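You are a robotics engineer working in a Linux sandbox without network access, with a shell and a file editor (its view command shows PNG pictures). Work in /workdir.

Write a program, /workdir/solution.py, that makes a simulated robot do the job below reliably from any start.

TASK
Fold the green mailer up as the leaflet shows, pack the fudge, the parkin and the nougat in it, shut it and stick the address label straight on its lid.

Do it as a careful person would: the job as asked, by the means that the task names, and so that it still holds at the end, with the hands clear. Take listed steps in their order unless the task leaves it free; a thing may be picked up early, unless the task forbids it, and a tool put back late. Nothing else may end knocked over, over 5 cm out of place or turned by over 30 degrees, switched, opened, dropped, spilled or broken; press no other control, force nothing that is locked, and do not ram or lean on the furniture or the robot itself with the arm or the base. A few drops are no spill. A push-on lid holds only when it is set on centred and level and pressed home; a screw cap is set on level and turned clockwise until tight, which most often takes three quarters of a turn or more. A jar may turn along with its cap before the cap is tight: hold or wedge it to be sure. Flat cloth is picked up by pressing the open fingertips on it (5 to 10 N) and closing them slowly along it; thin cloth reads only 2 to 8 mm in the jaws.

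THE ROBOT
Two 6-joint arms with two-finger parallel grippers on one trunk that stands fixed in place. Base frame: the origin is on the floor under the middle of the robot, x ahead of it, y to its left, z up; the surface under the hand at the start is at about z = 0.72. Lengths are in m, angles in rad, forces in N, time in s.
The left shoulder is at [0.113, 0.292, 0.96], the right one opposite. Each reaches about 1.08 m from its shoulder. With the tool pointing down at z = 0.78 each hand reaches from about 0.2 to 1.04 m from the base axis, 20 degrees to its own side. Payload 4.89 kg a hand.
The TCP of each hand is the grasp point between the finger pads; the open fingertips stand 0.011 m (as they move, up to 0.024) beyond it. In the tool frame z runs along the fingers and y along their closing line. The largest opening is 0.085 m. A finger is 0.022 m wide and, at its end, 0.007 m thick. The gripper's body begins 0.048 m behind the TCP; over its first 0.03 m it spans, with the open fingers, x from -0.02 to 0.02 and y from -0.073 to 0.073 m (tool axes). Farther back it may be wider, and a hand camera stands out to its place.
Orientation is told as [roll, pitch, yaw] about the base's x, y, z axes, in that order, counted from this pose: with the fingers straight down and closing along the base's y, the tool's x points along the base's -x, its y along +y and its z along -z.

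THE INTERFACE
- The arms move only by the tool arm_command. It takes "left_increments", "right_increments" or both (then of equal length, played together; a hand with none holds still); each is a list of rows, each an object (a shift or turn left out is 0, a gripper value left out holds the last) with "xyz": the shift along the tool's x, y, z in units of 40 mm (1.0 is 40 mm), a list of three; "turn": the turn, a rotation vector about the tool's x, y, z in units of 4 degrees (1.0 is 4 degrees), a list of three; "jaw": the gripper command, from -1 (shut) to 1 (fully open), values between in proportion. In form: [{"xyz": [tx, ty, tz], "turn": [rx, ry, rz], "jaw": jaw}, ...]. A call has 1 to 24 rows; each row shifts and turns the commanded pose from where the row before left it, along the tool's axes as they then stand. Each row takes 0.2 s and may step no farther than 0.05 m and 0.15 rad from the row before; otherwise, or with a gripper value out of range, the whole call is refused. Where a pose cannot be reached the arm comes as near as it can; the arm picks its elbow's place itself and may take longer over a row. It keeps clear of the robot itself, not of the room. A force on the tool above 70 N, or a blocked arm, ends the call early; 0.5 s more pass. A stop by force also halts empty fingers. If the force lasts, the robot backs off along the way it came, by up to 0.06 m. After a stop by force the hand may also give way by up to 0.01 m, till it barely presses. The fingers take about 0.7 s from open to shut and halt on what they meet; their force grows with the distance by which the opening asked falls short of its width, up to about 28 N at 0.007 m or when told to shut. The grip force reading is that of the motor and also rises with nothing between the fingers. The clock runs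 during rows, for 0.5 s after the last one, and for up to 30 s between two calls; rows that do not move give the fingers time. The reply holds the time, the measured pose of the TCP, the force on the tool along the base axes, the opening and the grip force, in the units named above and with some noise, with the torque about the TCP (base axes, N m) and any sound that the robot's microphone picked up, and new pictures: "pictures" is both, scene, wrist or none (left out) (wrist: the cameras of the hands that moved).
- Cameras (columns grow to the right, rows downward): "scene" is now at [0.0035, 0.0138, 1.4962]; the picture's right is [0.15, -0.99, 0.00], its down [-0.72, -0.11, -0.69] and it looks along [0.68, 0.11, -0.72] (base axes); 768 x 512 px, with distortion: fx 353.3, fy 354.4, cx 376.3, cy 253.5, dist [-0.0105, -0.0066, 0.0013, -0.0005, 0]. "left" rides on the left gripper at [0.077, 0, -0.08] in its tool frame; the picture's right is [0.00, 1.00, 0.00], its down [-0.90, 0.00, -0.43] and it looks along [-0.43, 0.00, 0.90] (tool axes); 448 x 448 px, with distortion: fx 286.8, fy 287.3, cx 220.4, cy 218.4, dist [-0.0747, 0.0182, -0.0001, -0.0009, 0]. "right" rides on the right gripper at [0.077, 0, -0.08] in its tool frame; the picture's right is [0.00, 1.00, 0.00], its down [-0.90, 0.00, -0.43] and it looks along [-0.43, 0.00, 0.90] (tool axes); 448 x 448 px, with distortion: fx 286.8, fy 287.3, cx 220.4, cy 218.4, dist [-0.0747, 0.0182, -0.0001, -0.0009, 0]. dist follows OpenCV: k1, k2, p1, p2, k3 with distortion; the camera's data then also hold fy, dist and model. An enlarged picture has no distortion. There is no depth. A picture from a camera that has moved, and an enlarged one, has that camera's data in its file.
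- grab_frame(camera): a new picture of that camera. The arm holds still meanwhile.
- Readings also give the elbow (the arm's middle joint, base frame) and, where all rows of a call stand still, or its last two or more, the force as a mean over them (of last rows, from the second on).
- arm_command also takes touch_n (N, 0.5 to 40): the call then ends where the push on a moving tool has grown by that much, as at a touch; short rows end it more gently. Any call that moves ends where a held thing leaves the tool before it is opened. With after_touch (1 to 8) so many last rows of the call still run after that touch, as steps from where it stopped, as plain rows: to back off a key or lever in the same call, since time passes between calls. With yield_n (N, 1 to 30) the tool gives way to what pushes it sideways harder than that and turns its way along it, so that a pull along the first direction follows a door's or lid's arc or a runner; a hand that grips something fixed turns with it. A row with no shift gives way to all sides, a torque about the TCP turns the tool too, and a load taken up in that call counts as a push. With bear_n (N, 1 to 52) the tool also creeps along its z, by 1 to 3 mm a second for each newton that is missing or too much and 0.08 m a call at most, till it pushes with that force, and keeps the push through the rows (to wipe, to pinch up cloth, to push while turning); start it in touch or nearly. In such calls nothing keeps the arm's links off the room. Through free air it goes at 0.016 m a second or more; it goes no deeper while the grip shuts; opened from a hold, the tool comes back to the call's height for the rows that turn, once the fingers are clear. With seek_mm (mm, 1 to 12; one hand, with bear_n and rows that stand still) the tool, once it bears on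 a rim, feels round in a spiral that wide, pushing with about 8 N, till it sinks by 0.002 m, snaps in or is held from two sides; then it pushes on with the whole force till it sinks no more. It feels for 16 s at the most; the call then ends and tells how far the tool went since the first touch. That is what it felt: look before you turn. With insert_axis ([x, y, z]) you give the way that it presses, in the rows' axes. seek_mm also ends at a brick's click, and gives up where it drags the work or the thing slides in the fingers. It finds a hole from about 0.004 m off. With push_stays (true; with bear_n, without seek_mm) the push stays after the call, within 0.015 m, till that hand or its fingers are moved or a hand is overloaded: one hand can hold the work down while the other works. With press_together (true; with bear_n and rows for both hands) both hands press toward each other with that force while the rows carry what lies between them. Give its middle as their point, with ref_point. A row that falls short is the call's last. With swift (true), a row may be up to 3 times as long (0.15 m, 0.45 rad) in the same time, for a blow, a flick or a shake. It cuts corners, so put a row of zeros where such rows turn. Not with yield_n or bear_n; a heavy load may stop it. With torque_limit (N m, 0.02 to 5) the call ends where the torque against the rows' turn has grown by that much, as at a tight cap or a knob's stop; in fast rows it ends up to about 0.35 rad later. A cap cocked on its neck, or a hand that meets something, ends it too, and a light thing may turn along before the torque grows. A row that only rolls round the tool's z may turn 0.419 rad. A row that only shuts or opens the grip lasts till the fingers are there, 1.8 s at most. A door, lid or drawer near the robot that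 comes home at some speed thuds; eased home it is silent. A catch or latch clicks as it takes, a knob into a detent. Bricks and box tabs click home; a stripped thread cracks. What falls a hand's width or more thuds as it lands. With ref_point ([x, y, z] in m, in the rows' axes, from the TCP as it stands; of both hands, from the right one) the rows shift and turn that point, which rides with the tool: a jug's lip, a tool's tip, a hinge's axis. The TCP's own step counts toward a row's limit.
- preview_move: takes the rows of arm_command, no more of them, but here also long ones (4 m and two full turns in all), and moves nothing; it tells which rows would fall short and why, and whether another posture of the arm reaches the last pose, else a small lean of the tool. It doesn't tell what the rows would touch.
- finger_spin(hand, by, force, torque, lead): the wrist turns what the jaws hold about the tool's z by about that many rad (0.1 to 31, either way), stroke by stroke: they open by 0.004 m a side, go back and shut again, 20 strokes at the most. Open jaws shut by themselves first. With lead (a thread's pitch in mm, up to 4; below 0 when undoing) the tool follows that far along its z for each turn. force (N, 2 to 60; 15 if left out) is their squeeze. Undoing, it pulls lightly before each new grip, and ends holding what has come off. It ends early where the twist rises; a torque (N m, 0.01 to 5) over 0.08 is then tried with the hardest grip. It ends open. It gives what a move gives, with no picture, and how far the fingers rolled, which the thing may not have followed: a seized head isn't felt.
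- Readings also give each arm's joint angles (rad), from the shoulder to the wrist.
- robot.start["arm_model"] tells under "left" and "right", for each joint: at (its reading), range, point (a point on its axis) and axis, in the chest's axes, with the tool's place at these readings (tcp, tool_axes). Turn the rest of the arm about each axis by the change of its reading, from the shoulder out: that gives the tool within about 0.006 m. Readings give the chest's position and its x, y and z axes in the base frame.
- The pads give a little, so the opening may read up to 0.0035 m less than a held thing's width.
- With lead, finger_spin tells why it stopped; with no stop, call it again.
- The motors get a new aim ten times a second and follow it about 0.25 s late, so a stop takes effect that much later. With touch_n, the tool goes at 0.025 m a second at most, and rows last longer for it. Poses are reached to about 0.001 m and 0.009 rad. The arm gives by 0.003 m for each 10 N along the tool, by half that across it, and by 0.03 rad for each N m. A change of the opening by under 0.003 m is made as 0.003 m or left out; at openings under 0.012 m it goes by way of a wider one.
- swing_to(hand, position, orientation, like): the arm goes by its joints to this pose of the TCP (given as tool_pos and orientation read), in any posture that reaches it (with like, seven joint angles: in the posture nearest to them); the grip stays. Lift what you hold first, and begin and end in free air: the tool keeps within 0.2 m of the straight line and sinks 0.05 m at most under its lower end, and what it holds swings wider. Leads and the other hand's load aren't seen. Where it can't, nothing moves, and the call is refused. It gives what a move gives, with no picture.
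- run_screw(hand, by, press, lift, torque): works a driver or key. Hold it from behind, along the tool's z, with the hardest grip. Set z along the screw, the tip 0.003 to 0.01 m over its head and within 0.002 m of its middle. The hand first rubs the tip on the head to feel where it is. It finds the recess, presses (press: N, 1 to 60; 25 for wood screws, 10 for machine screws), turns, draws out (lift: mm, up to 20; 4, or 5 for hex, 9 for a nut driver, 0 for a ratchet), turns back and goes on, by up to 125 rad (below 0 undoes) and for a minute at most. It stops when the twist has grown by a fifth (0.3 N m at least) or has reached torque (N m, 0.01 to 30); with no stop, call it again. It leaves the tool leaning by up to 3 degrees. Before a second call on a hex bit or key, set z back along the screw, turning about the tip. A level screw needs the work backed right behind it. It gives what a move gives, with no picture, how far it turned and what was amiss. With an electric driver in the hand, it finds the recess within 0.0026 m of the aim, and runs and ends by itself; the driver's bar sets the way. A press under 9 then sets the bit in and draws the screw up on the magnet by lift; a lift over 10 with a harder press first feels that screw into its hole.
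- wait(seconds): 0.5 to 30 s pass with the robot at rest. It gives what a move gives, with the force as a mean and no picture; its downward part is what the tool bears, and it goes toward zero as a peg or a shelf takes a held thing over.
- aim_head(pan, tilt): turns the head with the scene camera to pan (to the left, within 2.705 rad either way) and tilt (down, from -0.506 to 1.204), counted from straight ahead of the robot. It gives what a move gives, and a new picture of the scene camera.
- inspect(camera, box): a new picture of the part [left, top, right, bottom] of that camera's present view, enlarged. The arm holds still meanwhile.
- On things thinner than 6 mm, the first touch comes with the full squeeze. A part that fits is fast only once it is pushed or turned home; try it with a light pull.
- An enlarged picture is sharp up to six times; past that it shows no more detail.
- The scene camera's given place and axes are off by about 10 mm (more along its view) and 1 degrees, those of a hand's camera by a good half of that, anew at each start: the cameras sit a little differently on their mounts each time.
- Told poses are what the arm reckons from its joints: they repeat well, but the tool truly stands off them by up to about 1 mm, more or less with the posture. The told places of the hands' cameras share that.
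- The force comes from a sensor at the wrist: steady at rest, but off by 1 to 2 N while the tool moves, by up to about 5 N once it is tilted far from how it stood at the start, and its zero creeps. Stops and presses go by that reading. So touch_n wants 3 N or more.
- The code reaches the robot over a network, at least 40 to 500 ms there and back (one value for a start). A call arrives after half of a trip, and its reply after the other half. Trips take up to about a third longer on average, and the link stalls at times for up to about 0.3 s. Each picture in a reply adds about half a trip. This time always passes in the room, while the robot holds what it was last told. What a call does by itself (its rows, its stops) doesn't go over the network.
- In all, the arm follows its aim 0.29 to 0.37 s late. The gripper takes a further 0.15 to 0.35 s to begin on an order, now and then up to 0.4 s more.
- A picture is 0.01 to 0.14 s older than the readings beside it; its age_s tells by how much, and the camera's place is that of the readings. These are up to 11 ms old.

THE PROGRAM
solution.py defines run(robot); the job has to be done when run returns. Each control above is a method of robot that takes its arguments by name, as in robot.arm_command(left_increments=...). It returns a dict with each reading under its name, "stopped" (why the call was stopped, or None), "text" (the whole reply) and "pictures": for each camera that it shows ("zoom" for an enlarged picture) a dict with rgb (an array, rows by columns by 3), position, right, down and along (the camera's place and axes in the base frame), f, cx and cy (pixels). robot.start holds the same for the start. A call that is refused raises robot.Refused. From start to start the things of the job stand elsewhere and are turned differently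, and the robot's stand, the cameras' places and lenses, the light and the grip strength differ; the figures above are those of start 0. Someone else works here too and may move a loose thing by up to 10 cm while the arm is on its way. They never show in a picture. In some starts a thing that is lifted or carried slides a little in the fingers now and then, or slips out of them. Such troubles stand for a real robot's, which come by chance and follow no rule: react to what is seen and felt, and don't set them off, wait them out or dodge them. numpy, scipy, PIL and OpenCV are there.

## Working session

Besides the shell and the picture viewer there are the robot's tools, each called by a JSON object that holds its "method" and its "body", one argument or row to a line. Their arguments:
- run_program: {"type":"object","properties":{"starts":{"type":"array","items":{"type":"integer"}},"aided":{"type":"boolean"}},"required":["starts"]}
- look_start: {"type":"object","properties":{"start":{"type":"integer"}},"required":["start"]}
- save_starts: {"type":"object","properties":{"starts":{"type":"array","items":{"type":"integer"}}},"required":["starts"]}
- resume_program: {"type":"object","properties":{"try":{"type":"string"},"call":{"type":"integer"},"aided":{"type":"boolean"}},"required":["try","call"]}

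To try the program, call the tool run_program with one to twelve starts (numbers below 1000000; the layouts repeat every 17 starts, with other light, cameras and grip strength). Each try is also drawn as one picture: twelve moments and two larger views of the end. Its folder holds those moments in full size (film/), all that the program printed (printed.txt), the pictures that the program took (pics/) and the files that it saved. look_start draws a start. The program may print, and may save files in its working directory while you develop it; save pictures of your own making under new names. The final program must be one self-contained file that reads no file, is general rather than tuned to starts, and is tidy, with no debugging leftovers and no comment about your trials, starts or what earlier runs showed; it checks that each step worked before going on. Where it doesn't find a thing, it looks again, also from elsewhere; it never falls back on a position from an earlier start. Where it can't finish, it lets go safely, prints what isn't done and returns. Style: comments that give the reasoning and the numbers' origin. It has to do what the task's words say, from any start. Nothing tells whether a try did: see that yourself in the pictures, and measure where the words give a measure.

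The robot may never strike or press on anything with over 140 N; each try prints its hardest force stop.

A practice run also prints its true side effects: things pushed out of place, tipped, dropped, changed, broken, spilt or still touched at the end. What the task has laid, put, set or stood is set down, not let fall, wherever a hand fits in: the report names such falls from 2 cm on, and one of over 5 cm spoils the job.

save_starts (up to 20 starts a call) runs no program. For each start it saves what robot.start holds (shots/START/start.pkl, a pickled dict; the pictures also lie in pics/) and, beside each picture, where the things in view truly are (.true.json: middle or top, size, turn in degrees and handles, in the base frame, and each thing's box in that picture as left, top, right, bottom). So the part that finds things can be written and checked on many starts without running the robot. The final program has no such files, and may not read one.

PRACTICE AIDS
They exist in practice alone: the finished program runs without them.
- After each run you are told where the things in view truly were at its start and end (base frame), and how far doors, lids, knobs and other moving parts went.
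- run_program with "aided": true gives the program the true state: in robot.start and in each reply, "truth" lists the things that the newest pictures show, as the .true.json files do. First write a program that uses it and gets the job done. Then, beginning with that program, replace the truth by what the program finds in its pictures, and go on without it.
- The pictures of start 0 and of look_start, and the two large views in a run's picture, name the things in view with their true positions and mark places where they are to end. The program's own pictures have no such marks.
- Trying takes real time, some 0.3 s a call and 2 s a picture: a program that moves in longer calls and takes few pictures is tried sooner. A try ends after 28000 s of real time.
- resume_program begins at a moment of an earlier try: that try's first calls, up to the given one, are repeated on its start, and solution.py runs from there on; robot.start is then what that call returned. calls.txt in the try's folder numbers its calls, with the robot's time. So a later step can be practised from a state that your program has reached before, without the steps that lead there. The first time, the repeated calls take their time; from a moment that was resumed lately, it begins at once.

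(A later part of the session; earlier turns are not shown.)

{"method": "run_program", "body": {
  "starts": [4,6,39,46,1010,1032,1055,1056,1003,1017,1025,1042],
  "aided": true
}}

```text
start 4: the program ran to its end; ended at 1061 s after 520 calls; force stops 0; side effects: none; picture: runs/076_start4/film.png
truly, at the start (base frame, m): green mailer middle [0.669, -0.073, 0.721], turned -178.0 degrees; fudge middle [0.725, 0.219, 0.728], turned -57.0 degrees; green mailer inside top [0.67, -0.077, 0.723], turned -178.0 degrees; parkin middle [0.956, 0.102, 0.728], turned 69.0 degrees; nougat middle [0.851, 0.148, 0.728], turned -84.0 degrees; address label middle [0.717, -0.502, 0.795], turned -61.0 degrees; green mailer right lid wing middle [0.557, -0.278, 0.721], turned to 0.0 degrees (shut 90.0, open 0.0); green mailer right back ear middle [0.544, -0.177, 0.721], turned to 0.0 degrees (shut 90.0, open 0.0); green mailer lid middle [0.677, -0.273, 0.721], turned to -0.0 degrees (shut 90.0, open 0.0); green mailer back wall middle [0.673, -0.174, 0.721], turned to -0.0 degrees (shut 90.0, open 0.0); green mailer tuck flap middle [0.68, -0.368, 0.721], turned to -0.0 degrees (shut 90.0, open 0.0); green mailer right outer wall middle [0.529, -0.079, 0.721], turned to 0.0 degrees (shut 90.0, open 0.0); green mailer right wall top middle [0.49, -0.08, 0.721], turned to 0.0 degrees (shut 90.0, open 0.0); green mailer right inner wall middle [0.45, -0.082, 0.721], turned to 0.0 degrees (shut 90.0, open 0.0); green mailer right front ear middle [0.537, 0.021, 0.721], turned to -0.0 degrees (shut 90.0, open 0.0); green mailer front wall middle [0.666, 0.027, 0.721], turned to 0.0 degrees (shut 90.0, open 0.0)
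truly, at the end (base frame, m): green mailer middle [0.484, 0.007, 0.721], turned -90.0 degrees; address label middle [0.485, -0.013, 0.794], turned -90.0 degrees
truly, parts that move: green mailer right lid wing turns from 90 (shut) to 0 (open) degrees: 0 at the start, 0 to 160.6 on the way, 95.5 at the end; green mailer right back ear turns from 90 (shut) to 0 (open) degrees: 0 at the start, -0.8 to 144.7 on the way, 89.6 at the end; green mailer lid turns from 90 (shut) to 0 (open) degrees: -0 at the start, -2.5 to 91.5 on the way, 91.5 at the end; green mailer back wall turns from 90 (shut) to 0 (open) degrees: -0 at the start, -0 to 140 on the way, 90.6 at the end; green mailer tuck flap turns from 90 (shut) to 0 (open) degrees: -0 at the start, -0 to 110.4 on the way, 88.1 at the end; green mailer right outer wall turns from 90 (shut) to 0 (open) degrees: 0 at the start, 0 to 90.3 on the way, 89.7 at the end; green mailer right wall top turns from 90 (shut) to 0 (open) degrees: 0 at the start, 0 to 87.3 on the way, 81.4 at the end; green mailer right inner wall turns from 90 (shut) to 0 (open) degrees: 0 at the start, 0 to 109.8 on the way, 98 at the end

start 6: the program ran to its end; ended at 944 s after 448 calls; force stops 0; side effects: none; picture: runs/076_start6/film.png
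truly, at the start (base frame, m): green mailer middle [0.613, 0.027, 0.721], turned 59.0 degrees; fudge middle [0.707, 0.342, 0.728], turned 169.0 degrees; green mailer inside top [0.609, 0.029, 0.723], turned 59.0 degrees; parkin middle [0.7, 0.5, 0.728], turned -179.0 degrees; nougat middle [0.849, 0.387, 0.728], turned 131.0 degrees; address label middle [0.631, -0.26, 0.795], turned -119.0 degrees; green mailer left outer wall middle [0.541, -0.093, 0.721], turned to 0.0 degrees (shut 90.0, open 0.0); green mailer left wall top middle [0.52, -0.127, 0.721], turned to 0.0 degrees (shut 90.0, open 0.0); green mailer left back ear middle [0.461, -0.033, 0.721], turned to 0.0 degrees (shut 90.0, open 0.0); green mailer left front ear middle [0.632, -0.134, 0.721], turned to -0.0 degrees (shut 90.0, open 0.0); green mailer left inner wall middle [0.5, -0.161, 0.721], turned to 0.0 degrees (shut 90.0, open 0.0); green mailer back wall middle [0.526, 0.079, 0.721], turned to -0.0 degrees (shut 90.0, open 0.0); green mailer front wall middle [0.699, -0.024, 0.721], turned to 0.0 degrees (shut 90.0, open 0.0); green mailer right lid wing middle [0.502, 0.232, 0.721], turned to 0.0 degrees (shut 90.0, open 0.0); green mailer left lid wing middle [0.38, 0.027, 0.721], turned to 0.0 degrees (shut 90.0, open 0.0); label feeder middle [0.664, -0.277, 0.757], turned -119.0 degrees
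truly, at the end (base frame, m): green mailer middle [0.483, 0.082, 0.721], turned -103.0 degrees; address label middle [0.481, 0.064, 0.794], turned -103.0 degrees; green mailer left wall top middle [0.505, 0.179, 0.795], turned to 81.0 degrees (shut 90.0, open 0.0); green mailer left front ear middle [0.471, 0.187, 0.757], turned to 89.6 degrees (shut 90.0, open 0.0)
truly, parts that move: green mailer left outer wall turns from 90 (shut) to 0 (open) degrees: 0 at the start, -0.1 to 90.3 on the way, 89.7 at the end; green mailer left wall top turns from 90 (shut) to 0 (open) degrees: 0 at the start, 0 to 99.7 on the way, 81 at the end; green mailer left back ear turns from 90 (shut) to 0 (open) degrees: 0 at the start, -9.3 to 146.3 on the way, 89.6 at the end; green mailer left front ear turns from 90 (shut) to 0 (open) degrees: -0 at the start, -11 to 144.6 on the way, 89.6 at the end; green mailer left inner wall turns from 90 (shut) to 0 (open) degrees: 0 at the start, 0 to 109.5 on the way, 98.4 at the end; green mailer back wall turns from 90 (shut) to 0 (open) degrees: -0 at the start, -0 to 140.5 on the way, 90.6 at the end; green mailer front wall turns from 90 (shut) to 0 (open) degrees: 0 at the start, 0 to 140.4 on the way, 89.4 at the end; green mailer right lid wing turns from 90 (shut) to 0 (open) degrees: 0 at the start, 0 to 161.6 on the way, 96.2 at the end

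start 39: the program ran to its end; ended at 964 s after 510 calls; force stops 0; side effects: none; picture: runs/076_start39/film.png
truly, at the start (base frame, m): green mailer middle [0.822, -0.105, 0.721], turned 100.0 degrees; fudge middle [0.54, 0.13, 0.728], turned 91.0 degrees; green mailer inside top [0.818, -0.106, 0.723], turned 100.0 degrees; parkin middle [0.801, 0.267, 0.728], turned 141.0 degrees; nougat middle [0.652, 0.203, 0.728], turned -138.0 degrees; address label middle [0.763, -0.472, 0.795], turned -52.0 degrees; green mailer left lid wing middle [0.645, -0.256, 0.721], turned to 0.0 degrees (shut 90.0, open 0.0); green mailer lid middle [0.626, -0.138, 0.721], turned to -0.0 degrees (shut 90.0, open 0.0); green mailer tuck flap middle [0.532, -0.154, 0.721], turned to -0.0 degrees (shut 90.0, open 0.0); green mailer left back ear middle [0.746, -0.249, 0.721], turned to 0.0 degrees (shut 90.0, open 0.0); green mailer back wall middle [0.723, -0.122, 0.721], turned to -0.0 degrees (shut 90.0, open 0.0); label feeder middle [0.793, -0.45, 0.757], turned -52.0 degrees; green mailer left outer wall middle [0.846, -0.243, 0.721], turned to 0.0 degrees (shut 90.0, open 0.0); green mailer right lid wing middle [0.605, -0.021, 0.721], turned to 0.0 degrees (shut 90.0, open 0.0); green mailer left wall top middle [0.852, -0.282, 0.721], turned to 0.0 degrees (shut 90.0, open 0.0); green mailer left inner wall middle [0.859, -0.321, 0.721], turned to 0.0 degrees (shut 90.0, open 0.0)
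truly, at the end (base frame, m): green mailer middle [0.484, 0.001, 0.721], turned -89.0 degrees; address label middle [0.487, -0.018, 0.794], turned -89.0 degrees
truly, parts that move: green mailer left lid wing turns from 90 (shut) to 0 (open) degrees: 0 at the start, 0 to 163.6 on the way, 97.1 at the end; green mailer lid turns from 90 (shut) to 0 (open) degrees: -0 at the start, -2.6 to 91.5 on the way, 91.5 at the end; green mailer tuck flap turns from 90 (shut) to 0 (open) degrees: -0 at the start, -0 to 113.9 on the way, 88.1 at the end; green mailer left back ear turns from 90 (shut) to 0 (open) degrees: 0 at the start, -9.5 to 146.2 on the way, 89.6 at the end; green mailer back wall turns from 90 (shut) to 0 (open) degrees: -0 at the start, -0 to 140.6 on the way, 90.6 at the end; green mailer left outer wall turns from 90 (shut) to 0 (open) degrees: 0 at the start, -0.1 to 90.3 on the way, 89.7 at the end; green mailer right lid wing turns from 90 (shut) to 0 (open) degrees: 0 at the start, 0 to 162.4 on the way, 96.5 at the end; green mailer left wall top turns from 90 (shut) to 0 (open) degrees: 0 at the start, 0 to 99.8 on the way, 83.5 at the end

start 46: the program ran to its end; ended at 979 s after 472 calls; force stops 0; side effects: none; picture: runs/076_start46/film.png
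truly, at the start (base frame, m): green mailer middle [0.62, -0.034, 0.721], turned 139.0 degrees; fudge middle [0.616, 0.228, 0.728], turned 98.0 degrees; green mailer inside top [0.618, -0.037, 0.723], turned 139.0 degrees; parkin middle [0.744, 0.27, 0.728], turned -150.0 degrees; nougat middle [0.824, 0.43, 0.728], turned 26.0 degrees; address label middle [0.697, -0.416, 0.795], turned -61.0 degrees; label feeder middle [0.729, -0.398, 0.757], turned -61.0 degrees; green mailer left back ear middle [0.653, -0.194, 0.721], turned to 0.0 degrees (shut 90.0, open 0.0); green mailer left inner wall middle [0.786, -0.177, 0.721], turned to 0.0 degrees (shut 90.0, open 0.0); green mailer left wall top middle [0.757, -0.152, 0.721], turned to 0.0 degrees (shut 90.0, open 0.0); green mailer left lid wing middle [0.581, -0.264, 0.721], turned to 0.0 degrees (shut 90.0, open 0.0); green mailer left outer wall middle [0.726, -0.126, 0.721], turned to 0.0 degrees (shut 90.0, open 0.0); green mailer back wall middle [0.555, -0.111, 0.721], turned to -0.0 degrees (shut 90.0, open 0.0); green mailer left front ear middle [0.783, -0.043, 0.721], turned to -0.0 degrees (shut 90.0, open 0.0); green mailer lid middle [0.49, -0.186, 0.721], turned to -0.0 degrees (shut 90.0, open 0.0); green mailer tuck flap middle [0.428, -0.258, 0.721], turned to -0.0 degrees (shut 90.0, open 0.0)
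truly, at the end (base frame, m): green mailer middle [0.482, 0.007, 0.721], turned -91.0 degrees; address label middle [0.481, -0.01, 0.794], turned -91.0 degrees
truly, parts that move: green mailer left back ear turns from 90 (shut) to 0 (open) degrees: 0 at the start, -9.8 to 141.7 on the way, 89.6 at the end; green mailer left inner wall turns from 90 (shut) to 0 (open) degrees: 0 at the start, 0 to 108.6 on the way, 95.6 at the end; green mailer left wall top turns from 90 (shut) to 0 (open) degrees: 0 at the start, 0 to 99.8 on the way, 83.8 at the end; green mailer left lid wing turns from 90 (shut) to 0 (open) degrees: 0 at the start, 0 to 158.9 on the way, 93.6 at the end; green mailer left outer wall turns from 90 (shut) to 0 (open) degrees: 0 at the start, -0.1 to 90.3 on the way, 89.7 at the end; green mailer back wall turns from 90 (shut) to 0 (open) degrees: -0 at the start, -0 to 140.7 on the way, 90.6 at the end; green mailer left front ear turns from 90 (shut) to 0 (open) degrees: -0 at the start, -13 to 145.1 on the way, 89.6 at the end; green mailer lid turns from 90 (shut) to 0 (open) degrees: -0 at the start, -2.5 to 91.5 on the way, 91.5 at the end

start 1010: the program ran to its end; ended at 904 s after 467 calls; force stops 0; side effects: none; picture: runs/076_start1010/film.png
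truly, at the start (base frame, m): green mailer middle [0.679, -0.105, 0.721], turned 64.0 degrees; fudge middle [0.812, 0.266, 0.728], turned 82.0 degrees; green mailer inside top [0.675, -0.103, 0.723], turned 64.0 degrees; parkin middle [0.91, 0.312, 0.728], turned -86.0 degrees; nougat middle [0.912, 0.149, 0.728], turned -83.0 degrees; address label middle [0.849, -0.454, 0.795], turned -97.0 degrees; green mailer left front ear middle [0.711, -0.264, 0.721], turned to -0.0 degrees (shut 90.0, open 0.0); green mailer left inner wall middle [0.582, -0.301, 0.721], turned to 0.0 degrees (shut 90.0, open 0.0); green mailer left wall top middle [0.599, -0.266, 0.721], turned to 0.0 degrees (shut 90.0, open 0.0); green mailer left outer wall middle [0.617, -0.23, 0.721], turned to 0.0 degrees (shut 90.0, open 0.0); green mailer front wall middle [0.769, -0.149, 0.721], turned to 0.0 degrees (shut 90.0, open 0.0); label feeder middle [0.886, -0.459, 0.757], turned -97.0 degrees; green mailer left back ear middle [0.533, -0.176, 0.721], turned to 0.0 degrees (shut 90.0, open 0.0); green mailer back wall middle [0.589, -0.06, 0.721], turned to -0.0 degrees (shut 90.0, open 0.0); green mailer left lid wing middle [0.447, -0.123, 0.721], turned to 0.0 degrees (shut 90.0, open 0.0); green mailer right front ear middle [0.825, -0.033, 0.721], turned to -0.0 degrees (shut 90.0, open 0.0)
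truly, at the end (base frame, m): green mailer middle [0.481, 0.002, 0.721], turned -89.0 degrees; address label middle [0.482, -0.014, 0.794], turned -90.0 degrees
truly, parts that move: green mailer left front ear turns from 90 (shut) to 0 (open) degrees: -0 at the start, -11.6 to 144.3 on the way, 89.6 at the end; green mailer left inner wall turns from 90 (shut) to 0 (open) degrees: 0 at the start, 0 to 108.7 on the way, 95.6 at the end; green mailer left wall top turns from 90 (shut) to 0 (open) degrees: 0 at the start, 0 to 99.8 on the way, 83.8 at the end; green mailer left outer wall turns from 90 (shut) to 0 (open) degrees: 0 at the start, -0.1 to 90.3 on the way, 89.7 at the end; green mailer front wall turns from 90 (shut) to 0 (open) degrees: 0 at the start, 0 to 140.6 on the way, 89.4 at the end; green mailer left back ear turns from 90 (shut) to 0 (open) degrees: 0 at the start, -10.1 to 144.7 on the way, 89.6 at the end; green mailer back wall turns from 90 (shut) to 0 (open) degrees: -0 at the start, -0 to 140.9 on the way, 90.6 at the end; green mailer left lid wing turns from 90 (shut) to 0 (open) degrees: 0 at the start, 0 to 162.5 on the way, 96.6 at the end

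start 1032: the program ran to its end; ended at 977 s after 481 calls; force stops 0; side effects: none; picture: runs/076_start1032/film.png
truly, at the start (base frame, m): green mailer middle [0.62, -0.034, 0.721], turned 139.0 degrees; fudge middle [0.616, 0.228, 0.728], turned 98.0 degrees; green mailer inside top [0.618, -0.037, 0.723], turned 139.0 degrees; parkin middle [0.744, 0.27, 0.728], turned -150.0 degrees; nougat middle [0.824, 0.43, 0.728], turned 26.0 degrees; address label middle [0.697, -0.416, 0.795], turned -61.0 degrees; green mailer left back ear middle [0.653, -0.194, 0.721], turned to 0.0 degrees (shut 90.0, open 0.0); green mailer left lid wing middle [0.581, -0.264, 0.721], turned to 0.0 degrees (shut 90.0, open 0.0); green mailer back wall middle [0.555, -0.111, 0.721], turned to -0.0 degrees (shut 90.0, open 0.0); green mailer lid middle [0.49, -0.186, 0.721], turned to -0.0 degrees (shut 90.0, open 0.0); green mailer left outer wall middle [0.726, -0.126, 0.721], turned to 0.0 degrees (shut 90.0, open 0.0); green mailer left wall top middle [0.757, -0.152, 0.721], turned to 0.0 degrees (shut 90.0, open 0.0); green mailer left inner wall middle [0.786, -0.177, 0.721], turned to 0.0 degrees (shut 90.0, open 0.0); green mailer right front ear middle [0.587, 0.125, 0.721], turned to -0.0 degrees (shut 90.0, open 0.0); label feeder middle [0.729, -0.398, 0.757], turned -61.0 degrees; green mailer tuck flap middle [0.428, -0.258, 0.721], turned to -0.0 degrees (shut 90.0, open 0.0)
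truly, at the end (base frame, m): green mailer middle [0.482, 0.004, 0.721], turned -90.0 degrees; address label middle [0.481, -0.013, 0.794], turned -90.0 degrees
truly, parts that move: green mailer left back ear turns from 90 (shut) to 0 (open) degrees: 0 at the start, -9.5 to 143.7 on the way, 89.6 at the end; green mailer left lid wing turns from 90 (shut) to 0 (open) degrees: 0 at the start, 0 to 160.9 on the way, 95.5 at the end; green mailer back wall turns from 90 (shut) to 0 (open) degrees: -0 at the start, -0 to 140.6 on the way, 90.6 at the end; green mailer lid turns from 90 (shut) to 0 (open) degrees: -0 at the start, -2.2 to 91.5 on the way, 91.5 at the end; green mailer left outer wall turns from 90 (shut) to 0 (open) degrees: 0 at the start, -0.1 to 90.3 on the way, 89.7 at the end; green mailer left wall top turns from 90 (shut) to 0 (open) degrees: 0 at the start, 0 to 99.8 on the way, 80.9 at the end; green mailer left inner wall turns from 90 (shut) to 0 (open) degrees: 0 at the start, 0 to 108.6 on the way, 98.5 at the end; green mailer right front ear turns from 90 (shut) to 0 (open) degrees: -0 at the start, -11.1 to 146.6 on the way, 89.6 at the end

start 1055: the program ran to its end; ended at 988 s after 443 calls; force stops 0; side effects: none; picture: runs/076_start1055/film.png
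truly, at the start (base frame, m): green mailer middle [0.591, 0.23, 0.721], turned 142.0 degrees; fudge middle [0.977, 0.325, 0.728], turned -167.0 degrees; green mailer inside top [0.588, 0.226, 0.723], turned 142.0 degrees; parkin middle [0.944, 0.507, 0.728], turned 41.0 degrees; nougat middle [0.79, 0.374, 0.728], turned -149.0 degrees; address label middle [0.805, -0.281, 0.795], turned -122.0 degrees; green mailer right front ear middle [0.55, 0.387, 0.721], turned to -0.0 degrees (shut 90.0, open 0.0); green mailer right wall top middle [0.449, 0.34, 0.721], turned to 0.0 degrees (shut 90.0, open 0.0); green mailer right outer wall middle [0.48, 0.316, 0.721], turned to 0.0 degrees (shut 90.0, open 0.0); green mailer right inner wall middle [0.418, 0.364, 0.721], turned to 0.0 degrees (shut 90.0, open 0.0); green mailer front wall middle [0.652, 0.309, 0.721], turned to 0.0 degrees (shut 90.0, open 0.0); green mailer right back ear middle [0.428, 0.23, 0.721], turned to 0.0 degrees (shut 90.0, open 0.0); green mailer left lid wing middle [0.562, -0.002, 0.721], turned to 0.0 degrees (shut 90.0, open 0.0); green mailer back wall middle [0.529, 0.15, 0.721], turned to -0.0 degrees (shut 90.0, open 0.0); green mailer left back ear middle [0.631, 0.072, 0.721], turned to 0.0 degrees (shut 90.0, open 0.0); green mailer tuck flap middle [0.41, -0.003, 0.721], turned to -0.0 degrees (shut 90.0, open 0.0)
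truly, at the end (base frame, m): green mailer middle [0.479, 0.004, 0.721], turned -91.0 degrees; address label middle [0.481, -0.012, 0.794], turned -91.0 degrees
truly, parts that move: green mailer right front ear turns from 90 (shut) to 0 (open) degrees: -0 at the start, -12.4 to 147.6 on the way, 89.6 at the end; green mailer right wall top turns from 90 (shut) to 0 (open) degrees: 0 at the start, 0 to 91.1 on the way, 83.8 at the end; green mailer right outer wall turns from 90 (shut) to 0 (open) degrees: 0 at the start, 0 to 90.3 on the way, 89.7 at the end; green mailer right inner wall turns from 90 (shut) to 0 (open) degrees: 0 at the start, 0 to 109.6 on the way, 95.6 at the end; green mailer front wall turns from 90 (shut) to 0 (open) degrees: 0 at the start, 0 to 141 on the way, 89.4 at the end; green mailer right back ear turns from 90 (shut) to 0 (open) degrees: 0 at the start, -0.7 to 149.5 on the way, 89.6 at the end; green mailer left lid wing turns from 90 (shut) to 0 (open) degrees: 0 at the start, 0 to 161 on the way, 95.7 at the end; green mailer back wall turns from 90 (shut) to 0 (open) degrees: -0 at the start, -0 to 140.8 on the way, 90.6 at the end

start 1056: the program ran to its end; ended at 977 s after 434 calls; force stops 0; side effects: none; picture: runs/076_start1056/film.png
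truly, at the start (base frame, m): green mailer middle [0.684, 0.034, 0.721], turned 61.0 degrees; fudge middle [0.587, 0.421, 0.728], turned -67.0 degrees; green mailer inside top [0.68, 0.036, 0.723], turned 61.0 degrees; parkin middle [0.748, 0.395, 0.728], turned 92.0 degrees; nougat middle [0.901, 0.27, 0.728], turned 143.0 degrees; address label middle [0.837, -0.301, 0.795], turned -115.0 degrees; green mailer left wall top middle [0.598, -0.124, 0.721], turned to 0.0 degrees (shut 90.0, open 0.0); green mailer left inner wall middle [0.579, -0.159, 0.721], turned to 0.0 degrees (shut 90.0, open 0.0); green mailer left outer wall middle [0.617, -0.089, 0.721], turned to 0.0 degrees (shut 90.0, open 0.0); green mailer left front ear middle [0.709, -0.127, 0.721], turned to -0.0 degrees (shut 90.0, open 0.0); green mailer left back ear middle [0.535, -0.032, 0.721], turned to 0.0 degrees (shut 90.0, open 0.0); green mailer right lid wing middle [0.566, 0.234, 0.721], turned to 0.0 degrees (shut 90.0, open 0.0); green mailer front wall middle [0.772, -0.014, 0.721], turned to 0.0 degrees (shut 90.0, open 0.0); green mailer back wall middle [0.596, 0.082, 0.721], turned to -0.0 degrees (shut 90.0, open 0.0); green mailer left lid wing middle [0.451, 0.025, 0.721], turned to 0.0 degrees (shut 90.0, open 0.0); green mailer right back ear middle [0.659, 0.194, 0.721], turned to 0.0 degrees (shut 90.0, open 0.0)
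truly, at the end (base frame, m): green mailer middle [0.483, 0.002, 0.721], turned -90.0 degrees; address label middle [0.485, -0.016, 0.794], turned -90.0 degrees
truly, parts that move: green mailer left wall top turns from 90 (shut) to 0 (open) degrees: 0 at the start, 0 to 99.8 on the way, 81.8 at the end; green mailer left inner wall turns from 90 (shut) to 0 (open) degrees: 0 at the start, 0 to 109.4 on the way, 97.6 at the end; green mailer left outer wall turns from 90 (shut) to 0 (open) degrees: 0 at the start, -0.1 to 90.3 on the way, 89.7 at the end; green mailer left front ear turns from 90 (shut) to 0 (open) degrees: -0 at the start, -12.1 to 142.6 on the way, 89.6 at the end; green mailer left back ear turns from 90 (shut) to 0 (open) degrees: 0 at the start, -9.7 to 145.3 on the way, 89.6 at the end; green mailer right lid wing turns from 90 (shut) to 0 (open) degrees: 0 at the start, 0 to 163.1 on the way, 96.8 at the end; green mailer front wall turns from 90 (shut) to 0 (open) degrees: 0 at the start, 0 to 140.9 on the way, 89.4 at the end; green mailer back wall turns from 90 (shut) to 0 (open) degrees: -0 at the start, -0 to 140.7 on the way, 90.6 at the end

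start 1003: the program ran to its end; ended at 883 s after 434 calls; force stops 0; side effects: none; picture: runs/076_start1003/film.png
truly, at the start (base frame, m): green mailer middle [0.65, 0.095, 0.721], turned -128.0 degrees; fudge middle [0.744, 0.534, 0.728], turned 142.0 degrees; green mailer inside top [0.653, 0.093, 0.723], turned -128.0 degrees; parkin middle [0.876, 0.477, 0.728], turned 165.0 degrees; nougat middle [0.885, 0.56, 0.728], turned 175.0 degrees; address label middle [0.806, -0.307, 0.795], turned -115.0 degrees; green mailer right outer wall middle [0.564, -0.015, 0.721], turned to 0.0 degrees (shut 90.0, open 0.0); green mailer right wall top middle [0.54, -0.047, 0.721], turned to 0.0 degrees (shut 90.0, open 0.0); green mailer right inner wall middle [0.516, -0.078, 0.721], turned to 0.0 degrees (shut 90.0, open 0.0); green mailer right back ear middle [0.65, -0.067, 0.721], turned to 0.0 degrees (shut 90.0, open 0.0); green mailer right front ear middle [0.493, 0.054, 0.721], turned to -0.0 degrees (shut 90.0, open 0.0); green mailer left front ear middle [0.65, 0.258, 0.721], turned to -0.0 degrees (shut 90.0, open 0.0); green mailer back wall middle [0.73, 0.034, 0.721], turned to -0.0 degrees (shut 90.0, open 0.0); green mailer front wall middle [0.571, 0.157, 0.721], turned to 0.0 degrees (shut 90.0, open 0.0); green mailer right lid wing middle [0.735, -0.121, 0.721], turned to 0.0 degrees (shut 90.0, open 0.0); green mailer left inner wall middle [0.784, 0.269, 0.721], turned to 0.0 degrees (shut 90.0, open 0.0)
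truly, at the end (base frame, m): green mailer middle [0.481, 0.005, 0.721], turned -91.0 degrees; address label middle [0.481, -0.013, 0.794], turned -91.0 degrees
truly, parts that move: green mailer right outer wall turns from 90 (shut) to 0 (open) degrees: 0 at the start, 0 to 90.3 on the way, 89.7 at the end; green mailer right wall top turns from 90 (shut) to 0 (open) degrees: 0 at the start, 0 to 90.7 on the way, 81.6 at the end; green mailer right inner wall turns from 90 (shut) to 0 (open) degrees: 0 at the start, 0 to 109.6 on the way, 97.7 at the end; green mailer right back ear turns from 90 (shut) to 0 (open) degrees: 0 at the start, -0.7 to 146.2 on the way, 89.6 at the end; green mailer right front ear turns from 90 (shut) to 0 (open) degrees: -0 at the start, -11.8 to 147.7 on the way, 89.6 at the end; green mailer left front ear turns from 90 (shut) to 0 (open) degrees: -0 at the start, -11.8 to 145.3 on the way, 89.6 at the end; green mailer back wall turns from 90 (shut) to 0 (open) degrees: -0 at the start, -0 to 140.9 on the way, 90.6 at the end; green mailer front wall turns from 90 (shut) to 0 (open) degrees: 0 at the start, 0 to 140.7 on the way, 89.4 at the end

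start 1017: the program ran to its end; ended at 907 s after 464 calls; force stops 0; side effects: none; picture: runs/076_start1017/film.png
truly, at the start (base frame, m): green mailer middle [0.601, 0.121, 0.721], turned -104.0 degrees; fudge middle [0.533, 0.346, 0.728], turned 25.0 degrees; green mailer inside top [0.605, 0.121, 0.723], turned -104.0 degrees; parkin middle [0.83, 0.299, 0.728], turned -42.0 degrees; nougat middle [0.699, 0.517, 0.728], turned -170.0 degrees; address label middle [0.639, -0.348, 0.795], turned -90.0 degrees; green mailer right inner wall middle [0.55, -0.092, 0.721], turned to 0.0 degrees (shut 90.0, open 0.0); green mailer left front ear middle [0.535, 0.27, 0.721], turned to -0.0 degrees (shut 90.0, open 0.0); green mailer right wall top middle [0.559, -0.053, 0.721], turned to 0.0 degrees (shut 90.0, open 0.0); green mailer right outer wall middle [0.568, -0.015, 0.721], turned to 0.0 degrees (shut 90.0, open 0.0); green mailer left inner wall middle [0.653, 0.334, 0.721], turned to 0.0 degrees (shut 90.0, open 0.0); green mailer left wall top middle [0.643, 0.296, 0.721], turned to 0.0 degrees (shut 90.0, open 0.0); green mailer right back ear middle [0.667, -0.027, 0.721], turned to 0.0 degrees (shut 90.0, open 0.0); green mailer right front ear middle [0.475, 0.019, 0.721], turned to -0.0 degrees (shut 90.0, open 0.0); green mailer left outer wall middle [0.634, 0.258, 0.721], turned to 0.0 degrees (shut 90.0, open 0.0); green mailer front wall middle [0.504, 0.145, 0.721], turned to 0.0 degrees (shut 90.0, open 0.0)
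truly, at the end (base frame, m): green mailer middle [0.481, 0.065, 0.721], turned -100.0 degrees; address label middle [0.484, 0.046, 0.794], turned -100.0 degrees; label feeder middle [0.677, -0.349, 0.757], turned -90.0 degrees; green mailer left wall top middle [0.499, 0.163, 0.795], turned to 82.4 degrees (shut 90.0, open 0.0)
truly, parts that move: green mailer right inner wall turns from 90 (shut) to 0 (open) degrees: 0 at the start, 0 to 110.3 on the way, 97.4 at the end; green mailer left front ear turns from 90 (shut) to 0 (open) degrees: -0 at the start, -12.4 to 145 on the way, 89.6 at the end; green mailer right wall top turns from 90 (shut) to 0 (open) degrees: 0 at the start, 0 to 96.3 on the way, 82 at the end; green mailer right outer wall turns from 90 (shut) to 0 (open) degrees: 0 at the start, 0 to 90.3 on the way, 89.7 at the end; green mailer left inner wall turns from 90 (shut) to 0 (open) degrees: 0 at the start, 0 to 109.1 on the way, 97 at the end; green mailer left wall top turns from 90 (shut) to 0 (open) degrees: 0 at the start, 0 to 99.8 on the way, 82.4 at the end; green mailer right back ear turns from 90 (shut) to 0 (open) degrees: 0 at the start, -0.8 to 147.6 on the way, 89.6 at the end; green mailer right front ear turns from 90 (shut) to 0 (open) degrees: -0 at the start, -12.4 to 146.1 on the way, 89.6 at the end

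start 1025: the program ran to its end; ended at 1127 s after 509 calls; force stops 0; side effects: none; picture: runs/076_start1025/film.png
truly, at the start (base frame, m): green mailer middle [0.822, -0.105, 0.721], turned 100.0 degrees; fudge middle [0.54, 0.13, 0.728], turned 91.0 degrees; green mailer inside top [0.818, -0.106, 0.723], turned 100.0 degrees; parkin middle [0.801, 0.267, 0.728], turned 141.0 degrees; nougat middle [0.652, 0.203, 0.728], turned -138.0 degrees; address label middle [0.763, -0.472, 0.795], turned -52.0 degrees; green mailer right inner wall middle [0.786, 0.111, 0.721], turned to 0.0 degrees (shut 90.0, open 0.0); label feeder middle [0.793, -0.45, 0.757], turned -52.0 degrees; green mailer right wall top middle [0.792, 0.072, 0.721], turned to 0.0 degrees (shut 90.0, open 0.0); green mailer left lid wing middle [0.645, -0.256, 0.721], turned to 0.0 degrees (shut 90.0, open 0.0); green mailer left back ear middle [0.746, -0.249, 0.721], turned to 0.0 degrees (shut 90.0, open 0.0); green mailer right outer wall middle [0.799, 0.033, 0.721], turned to 0.0 degrees (shut 90.0, open 0.0); green mailer right back ear middle [0.703, 0.005, 0.721], turned to 0.0 degrees (shut 90.0, open 0.0); green mailer left inner wall middle [0.859, -0.321, 0.721], turned to 0.0 degrees (shut 90.0, open 0.0); green mailer left wall top middle [0.852, -0.282, 0.721], turned to 0.0 degrees (shut 90.0, open 0.0); green mailer left outer wall middle [0.846, -0.243, 0.721], turned to 0.0 degrees (shut 90.0, open 0.0)
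truly, at the end (base frame, m): green mailer middle [0.483, 0.005, 0.721], turned -91.0 degrees; address label middle [0.484, -0.013, 0.794], turned -91.0 degrees
truly, parts that move: green mailer right inner wall turns from 90 (shut) to 0 (open) degrees: 0 at the start, 0 to 109.5 on the way, 96.3 at the end; green mailer right wall top turns from 90 (shut) to 0 (open) degrees: 0 at the start, 0 to 91.6 on the way, 83.1 at the end; green mailer left lid wing turns from 90 (shut) to 0 (open) degrees: 0 at the start, 0 to 161.6 on the way, 95.9 at the end; green mailer left back ear turns from 90 (shut) to 0 (open) degrees: 0 at the start, -9.3 to 143.5 on the way, 89.6 at the end; green mailer right outer wall turns from 90 (shut) to 0 (open) degrees: 0 at the start, 0 to 90.3 on the way, 89.7 at the end; green mailer right back ear turns from 90 (shut) to 0 (open) degrees: 0 at the start, -0.8 to 146.6 on the way, 89.6 at the end; green mailer left inner wall turns from 90 (shut) to 0 (open) degrees: 0 at the start, 0 to 109 on the way, 96.5 at the end; green mailer left wall top turns from 90 (shut) to 0 (open) degrees: 0 at the start, 0 to 99.8 on the way, 82.9 at the end

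start 1042: the program ran to its end; ended at 1160 s after 521 calls; force stops 0; side effects: none; picture: runs/076_start1042/film.png
truly, at the start (base frame, m): green mailer middle [0.822, -0.105, 0.721], turned 100.0 degrees; fudge middle [0.54, 0.13, 0.728], turned 91.0 degrees; green mailer inside top [0.818, -0.106, 0.723], turned 100.0 degrees; parkin middle [0.801, 0.267, 0.728], turned 141.0 degrees; nougat middle [0.652, 0.203, 0.728], turned -138.0 degrees; address label middle [0.763, -0.472, 0.795], turned -52.0 degrees; green mailer left lid wing middle [0.645, -0.256, 0.721], turned to 0.0 degrees (shut 90.0, open 0.0); green mailer left back ear middle [0.746, -0.249, 0.721], turned to 0.0 degrees (shut 90.0, open 0.0); green mailer lid middle [0.626, -0.138, 0.721], turned to -0.0 degrees (shut 90.0, open 0.0); green mailer tuck flap middle [0.532, -0.154, 0.721], turned to -0.0 degrees (shut 90.0, open 0.0); label feeder middle [0.793, -0.45, 0.757], turned -52.0 degrees; green mailer back wall middle [0.723, -0.122, 0.721], turned to -0.0 degrees (shut 90.0, open 0.0); green mailer right lid wing middle [0.605, -0.021, 0.721], turned to 0.0 degrees (shut 90.0, open 0.0); green mailer left outer wall middle [0.846, -0.243, 0.721], turned to 0.0 degrees (shut 90.0, open 0.0); green mailer left wall top middle [0.852, -0.282, 0.721], turned to 0.0 degrees (shut 90.0, open 0.0); green mailer left inner wall middle [0.859, -0.321, 0.721], turned to 0.0 degrees (shut 90.0, open 0.0)
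truly, at the end (base frame, m): green mailer middle [0.485, 0.005, 0.721], turned -90.0 degrees; address label middle [0.487, -0.011, 0.794], turned -90.0 degrees
truly, parts that move: green mailer left lid wing turns from 90 (shut) to 0 (open) degrees: 0 at the start, 0 to 162.5 on the way, 96.9 at the end; green mailer left back ear turns from 90 (shut) to 0 (open) degrees: 0 at the start, -9.3 to 145.2 on the way, 89.6 at the end; green mailer lid turns from 90 (shut) to 0 (open) degrees: -0 at the start, -2.6 to 91.5 on the way, 91.5 at the end; green mailer tuck flap turns from 90 (shut) to 0 (open) degrees: -0 at the start, -0 to 113 on the way, 88.1 at the end; green mailer back wall turns from 90 (shut) to 0 (open) degrees: -0 at the start, -0 to 140.5 on the way, 90.6 at the end; green mailer right lid wing turns from 90 (shut) to 0 (open) degrees: 0 at the start, 0 to 161.9 on the way, 96.1 at the end; green mailer left outer wall turns from 90 (shut) to 0 (open) degrees: 0 at the start, -0.1 to 90.3 on the way, 89.7 at the end; green mailer left wall top turns from 90 (shut) to 0 (open) degrees: 0 at the start, 0 to 99.9 on the way, 83.6 at the end
```

```bash
cd /workdir; cat sum.sh; sh sum.sh 076 | cut -c1-260
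```

```text
# sum.sh RUN -> one summary per start
for d in runs/$1_*; do echo "== $d $(grep '=====' $d/log.txt | tail -n 1 | cut -c1-40) | $(grep '^!! Missed\|Failed:' $d/log.txt | sed 's/!! Missed: //' | sort | uniq -c | tr -s ' ' | tr '\n' ';') minagree $(grep '\] see:' $d/log.txt | grep -o 'float32([0-9.]*' | cut -c9- | sort | head -n 1) $(grep -o 'the hardest at [0-9]* N' $d/log.txt | tail -n 1) $(grep 'hanging_label' $d/log.txt | sed 's/.*label: //; s/array//; s/np.float64//' | tr -s ' ' | tr '\n' ' ')"; done
== runs/076_start1003 ===== DONE 434 883.0 |  minagree 0.74  (([-0.2, -0.6, 0. ]), (0.1)) 
== runs/076_start1010 ===== DONE 467 904.1 |  minagree 0.73  (([-1.3, 0.1, 0. ]), (-0.1)) 
== runs/076_start1017 ===== DONE 464 907.2 |  minagree 0.73  (([0.1, 5.3, 0. ]), (0.0)) 
== runs/076_start1025 ===== DONE 509 1126.5 |  minagree 0.76  (([-0.2, 1. , 0. ]), (-0.5)) 
== runs/076_start1032 ===== DONE 481 976.5 |  1 the grip did not take; minagree 0.77  (([-0.9, -0.9, 0. ]), (-0.1)) 
== runs/076_start1042 ===== DONE 521 1159.8 |  1 the grip did not take; minagree 0.75  (([-1.4, 1.6, 0. ]), (-0.3)) 
== runs/076_start1055 ===== DONE 443 987.4 |  minagree 0.75  (([-1.8, 1.3, 0. ]), (-0.1)) 
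== runs/076_start1056 ===== DONE 434 977.3 |  minagree 0.73  (([-0.2, 1.5, 0. ]), (0.2)) 
== runs/076_start39 ===== DONE 510 963.8 |  minagree 0.72  (([1.3, 1.8, 0. ]), (-0.1)) 
== runs/076_start4 ===== DONE 520 1061.0 |  2 it had to be drawn out; 1 it has tipped in the fingers; 1 it is no longer there; minagree 0.75  (([1.6, 0.5, 0. ]), (0.1)) 
== runs/076_start46 ===== DONE 472 978.9 |  1 it is no longer there; minagree 0.75  (([-0.5, -2.2, 0. ]), (0.5)) 
== runs/076_start6 ===== DONE 448 943.7 |  1 it slipped from the fingers; minagree 0.8  (([-0.1, 1.5, 0. ]), (0.1)) 
```

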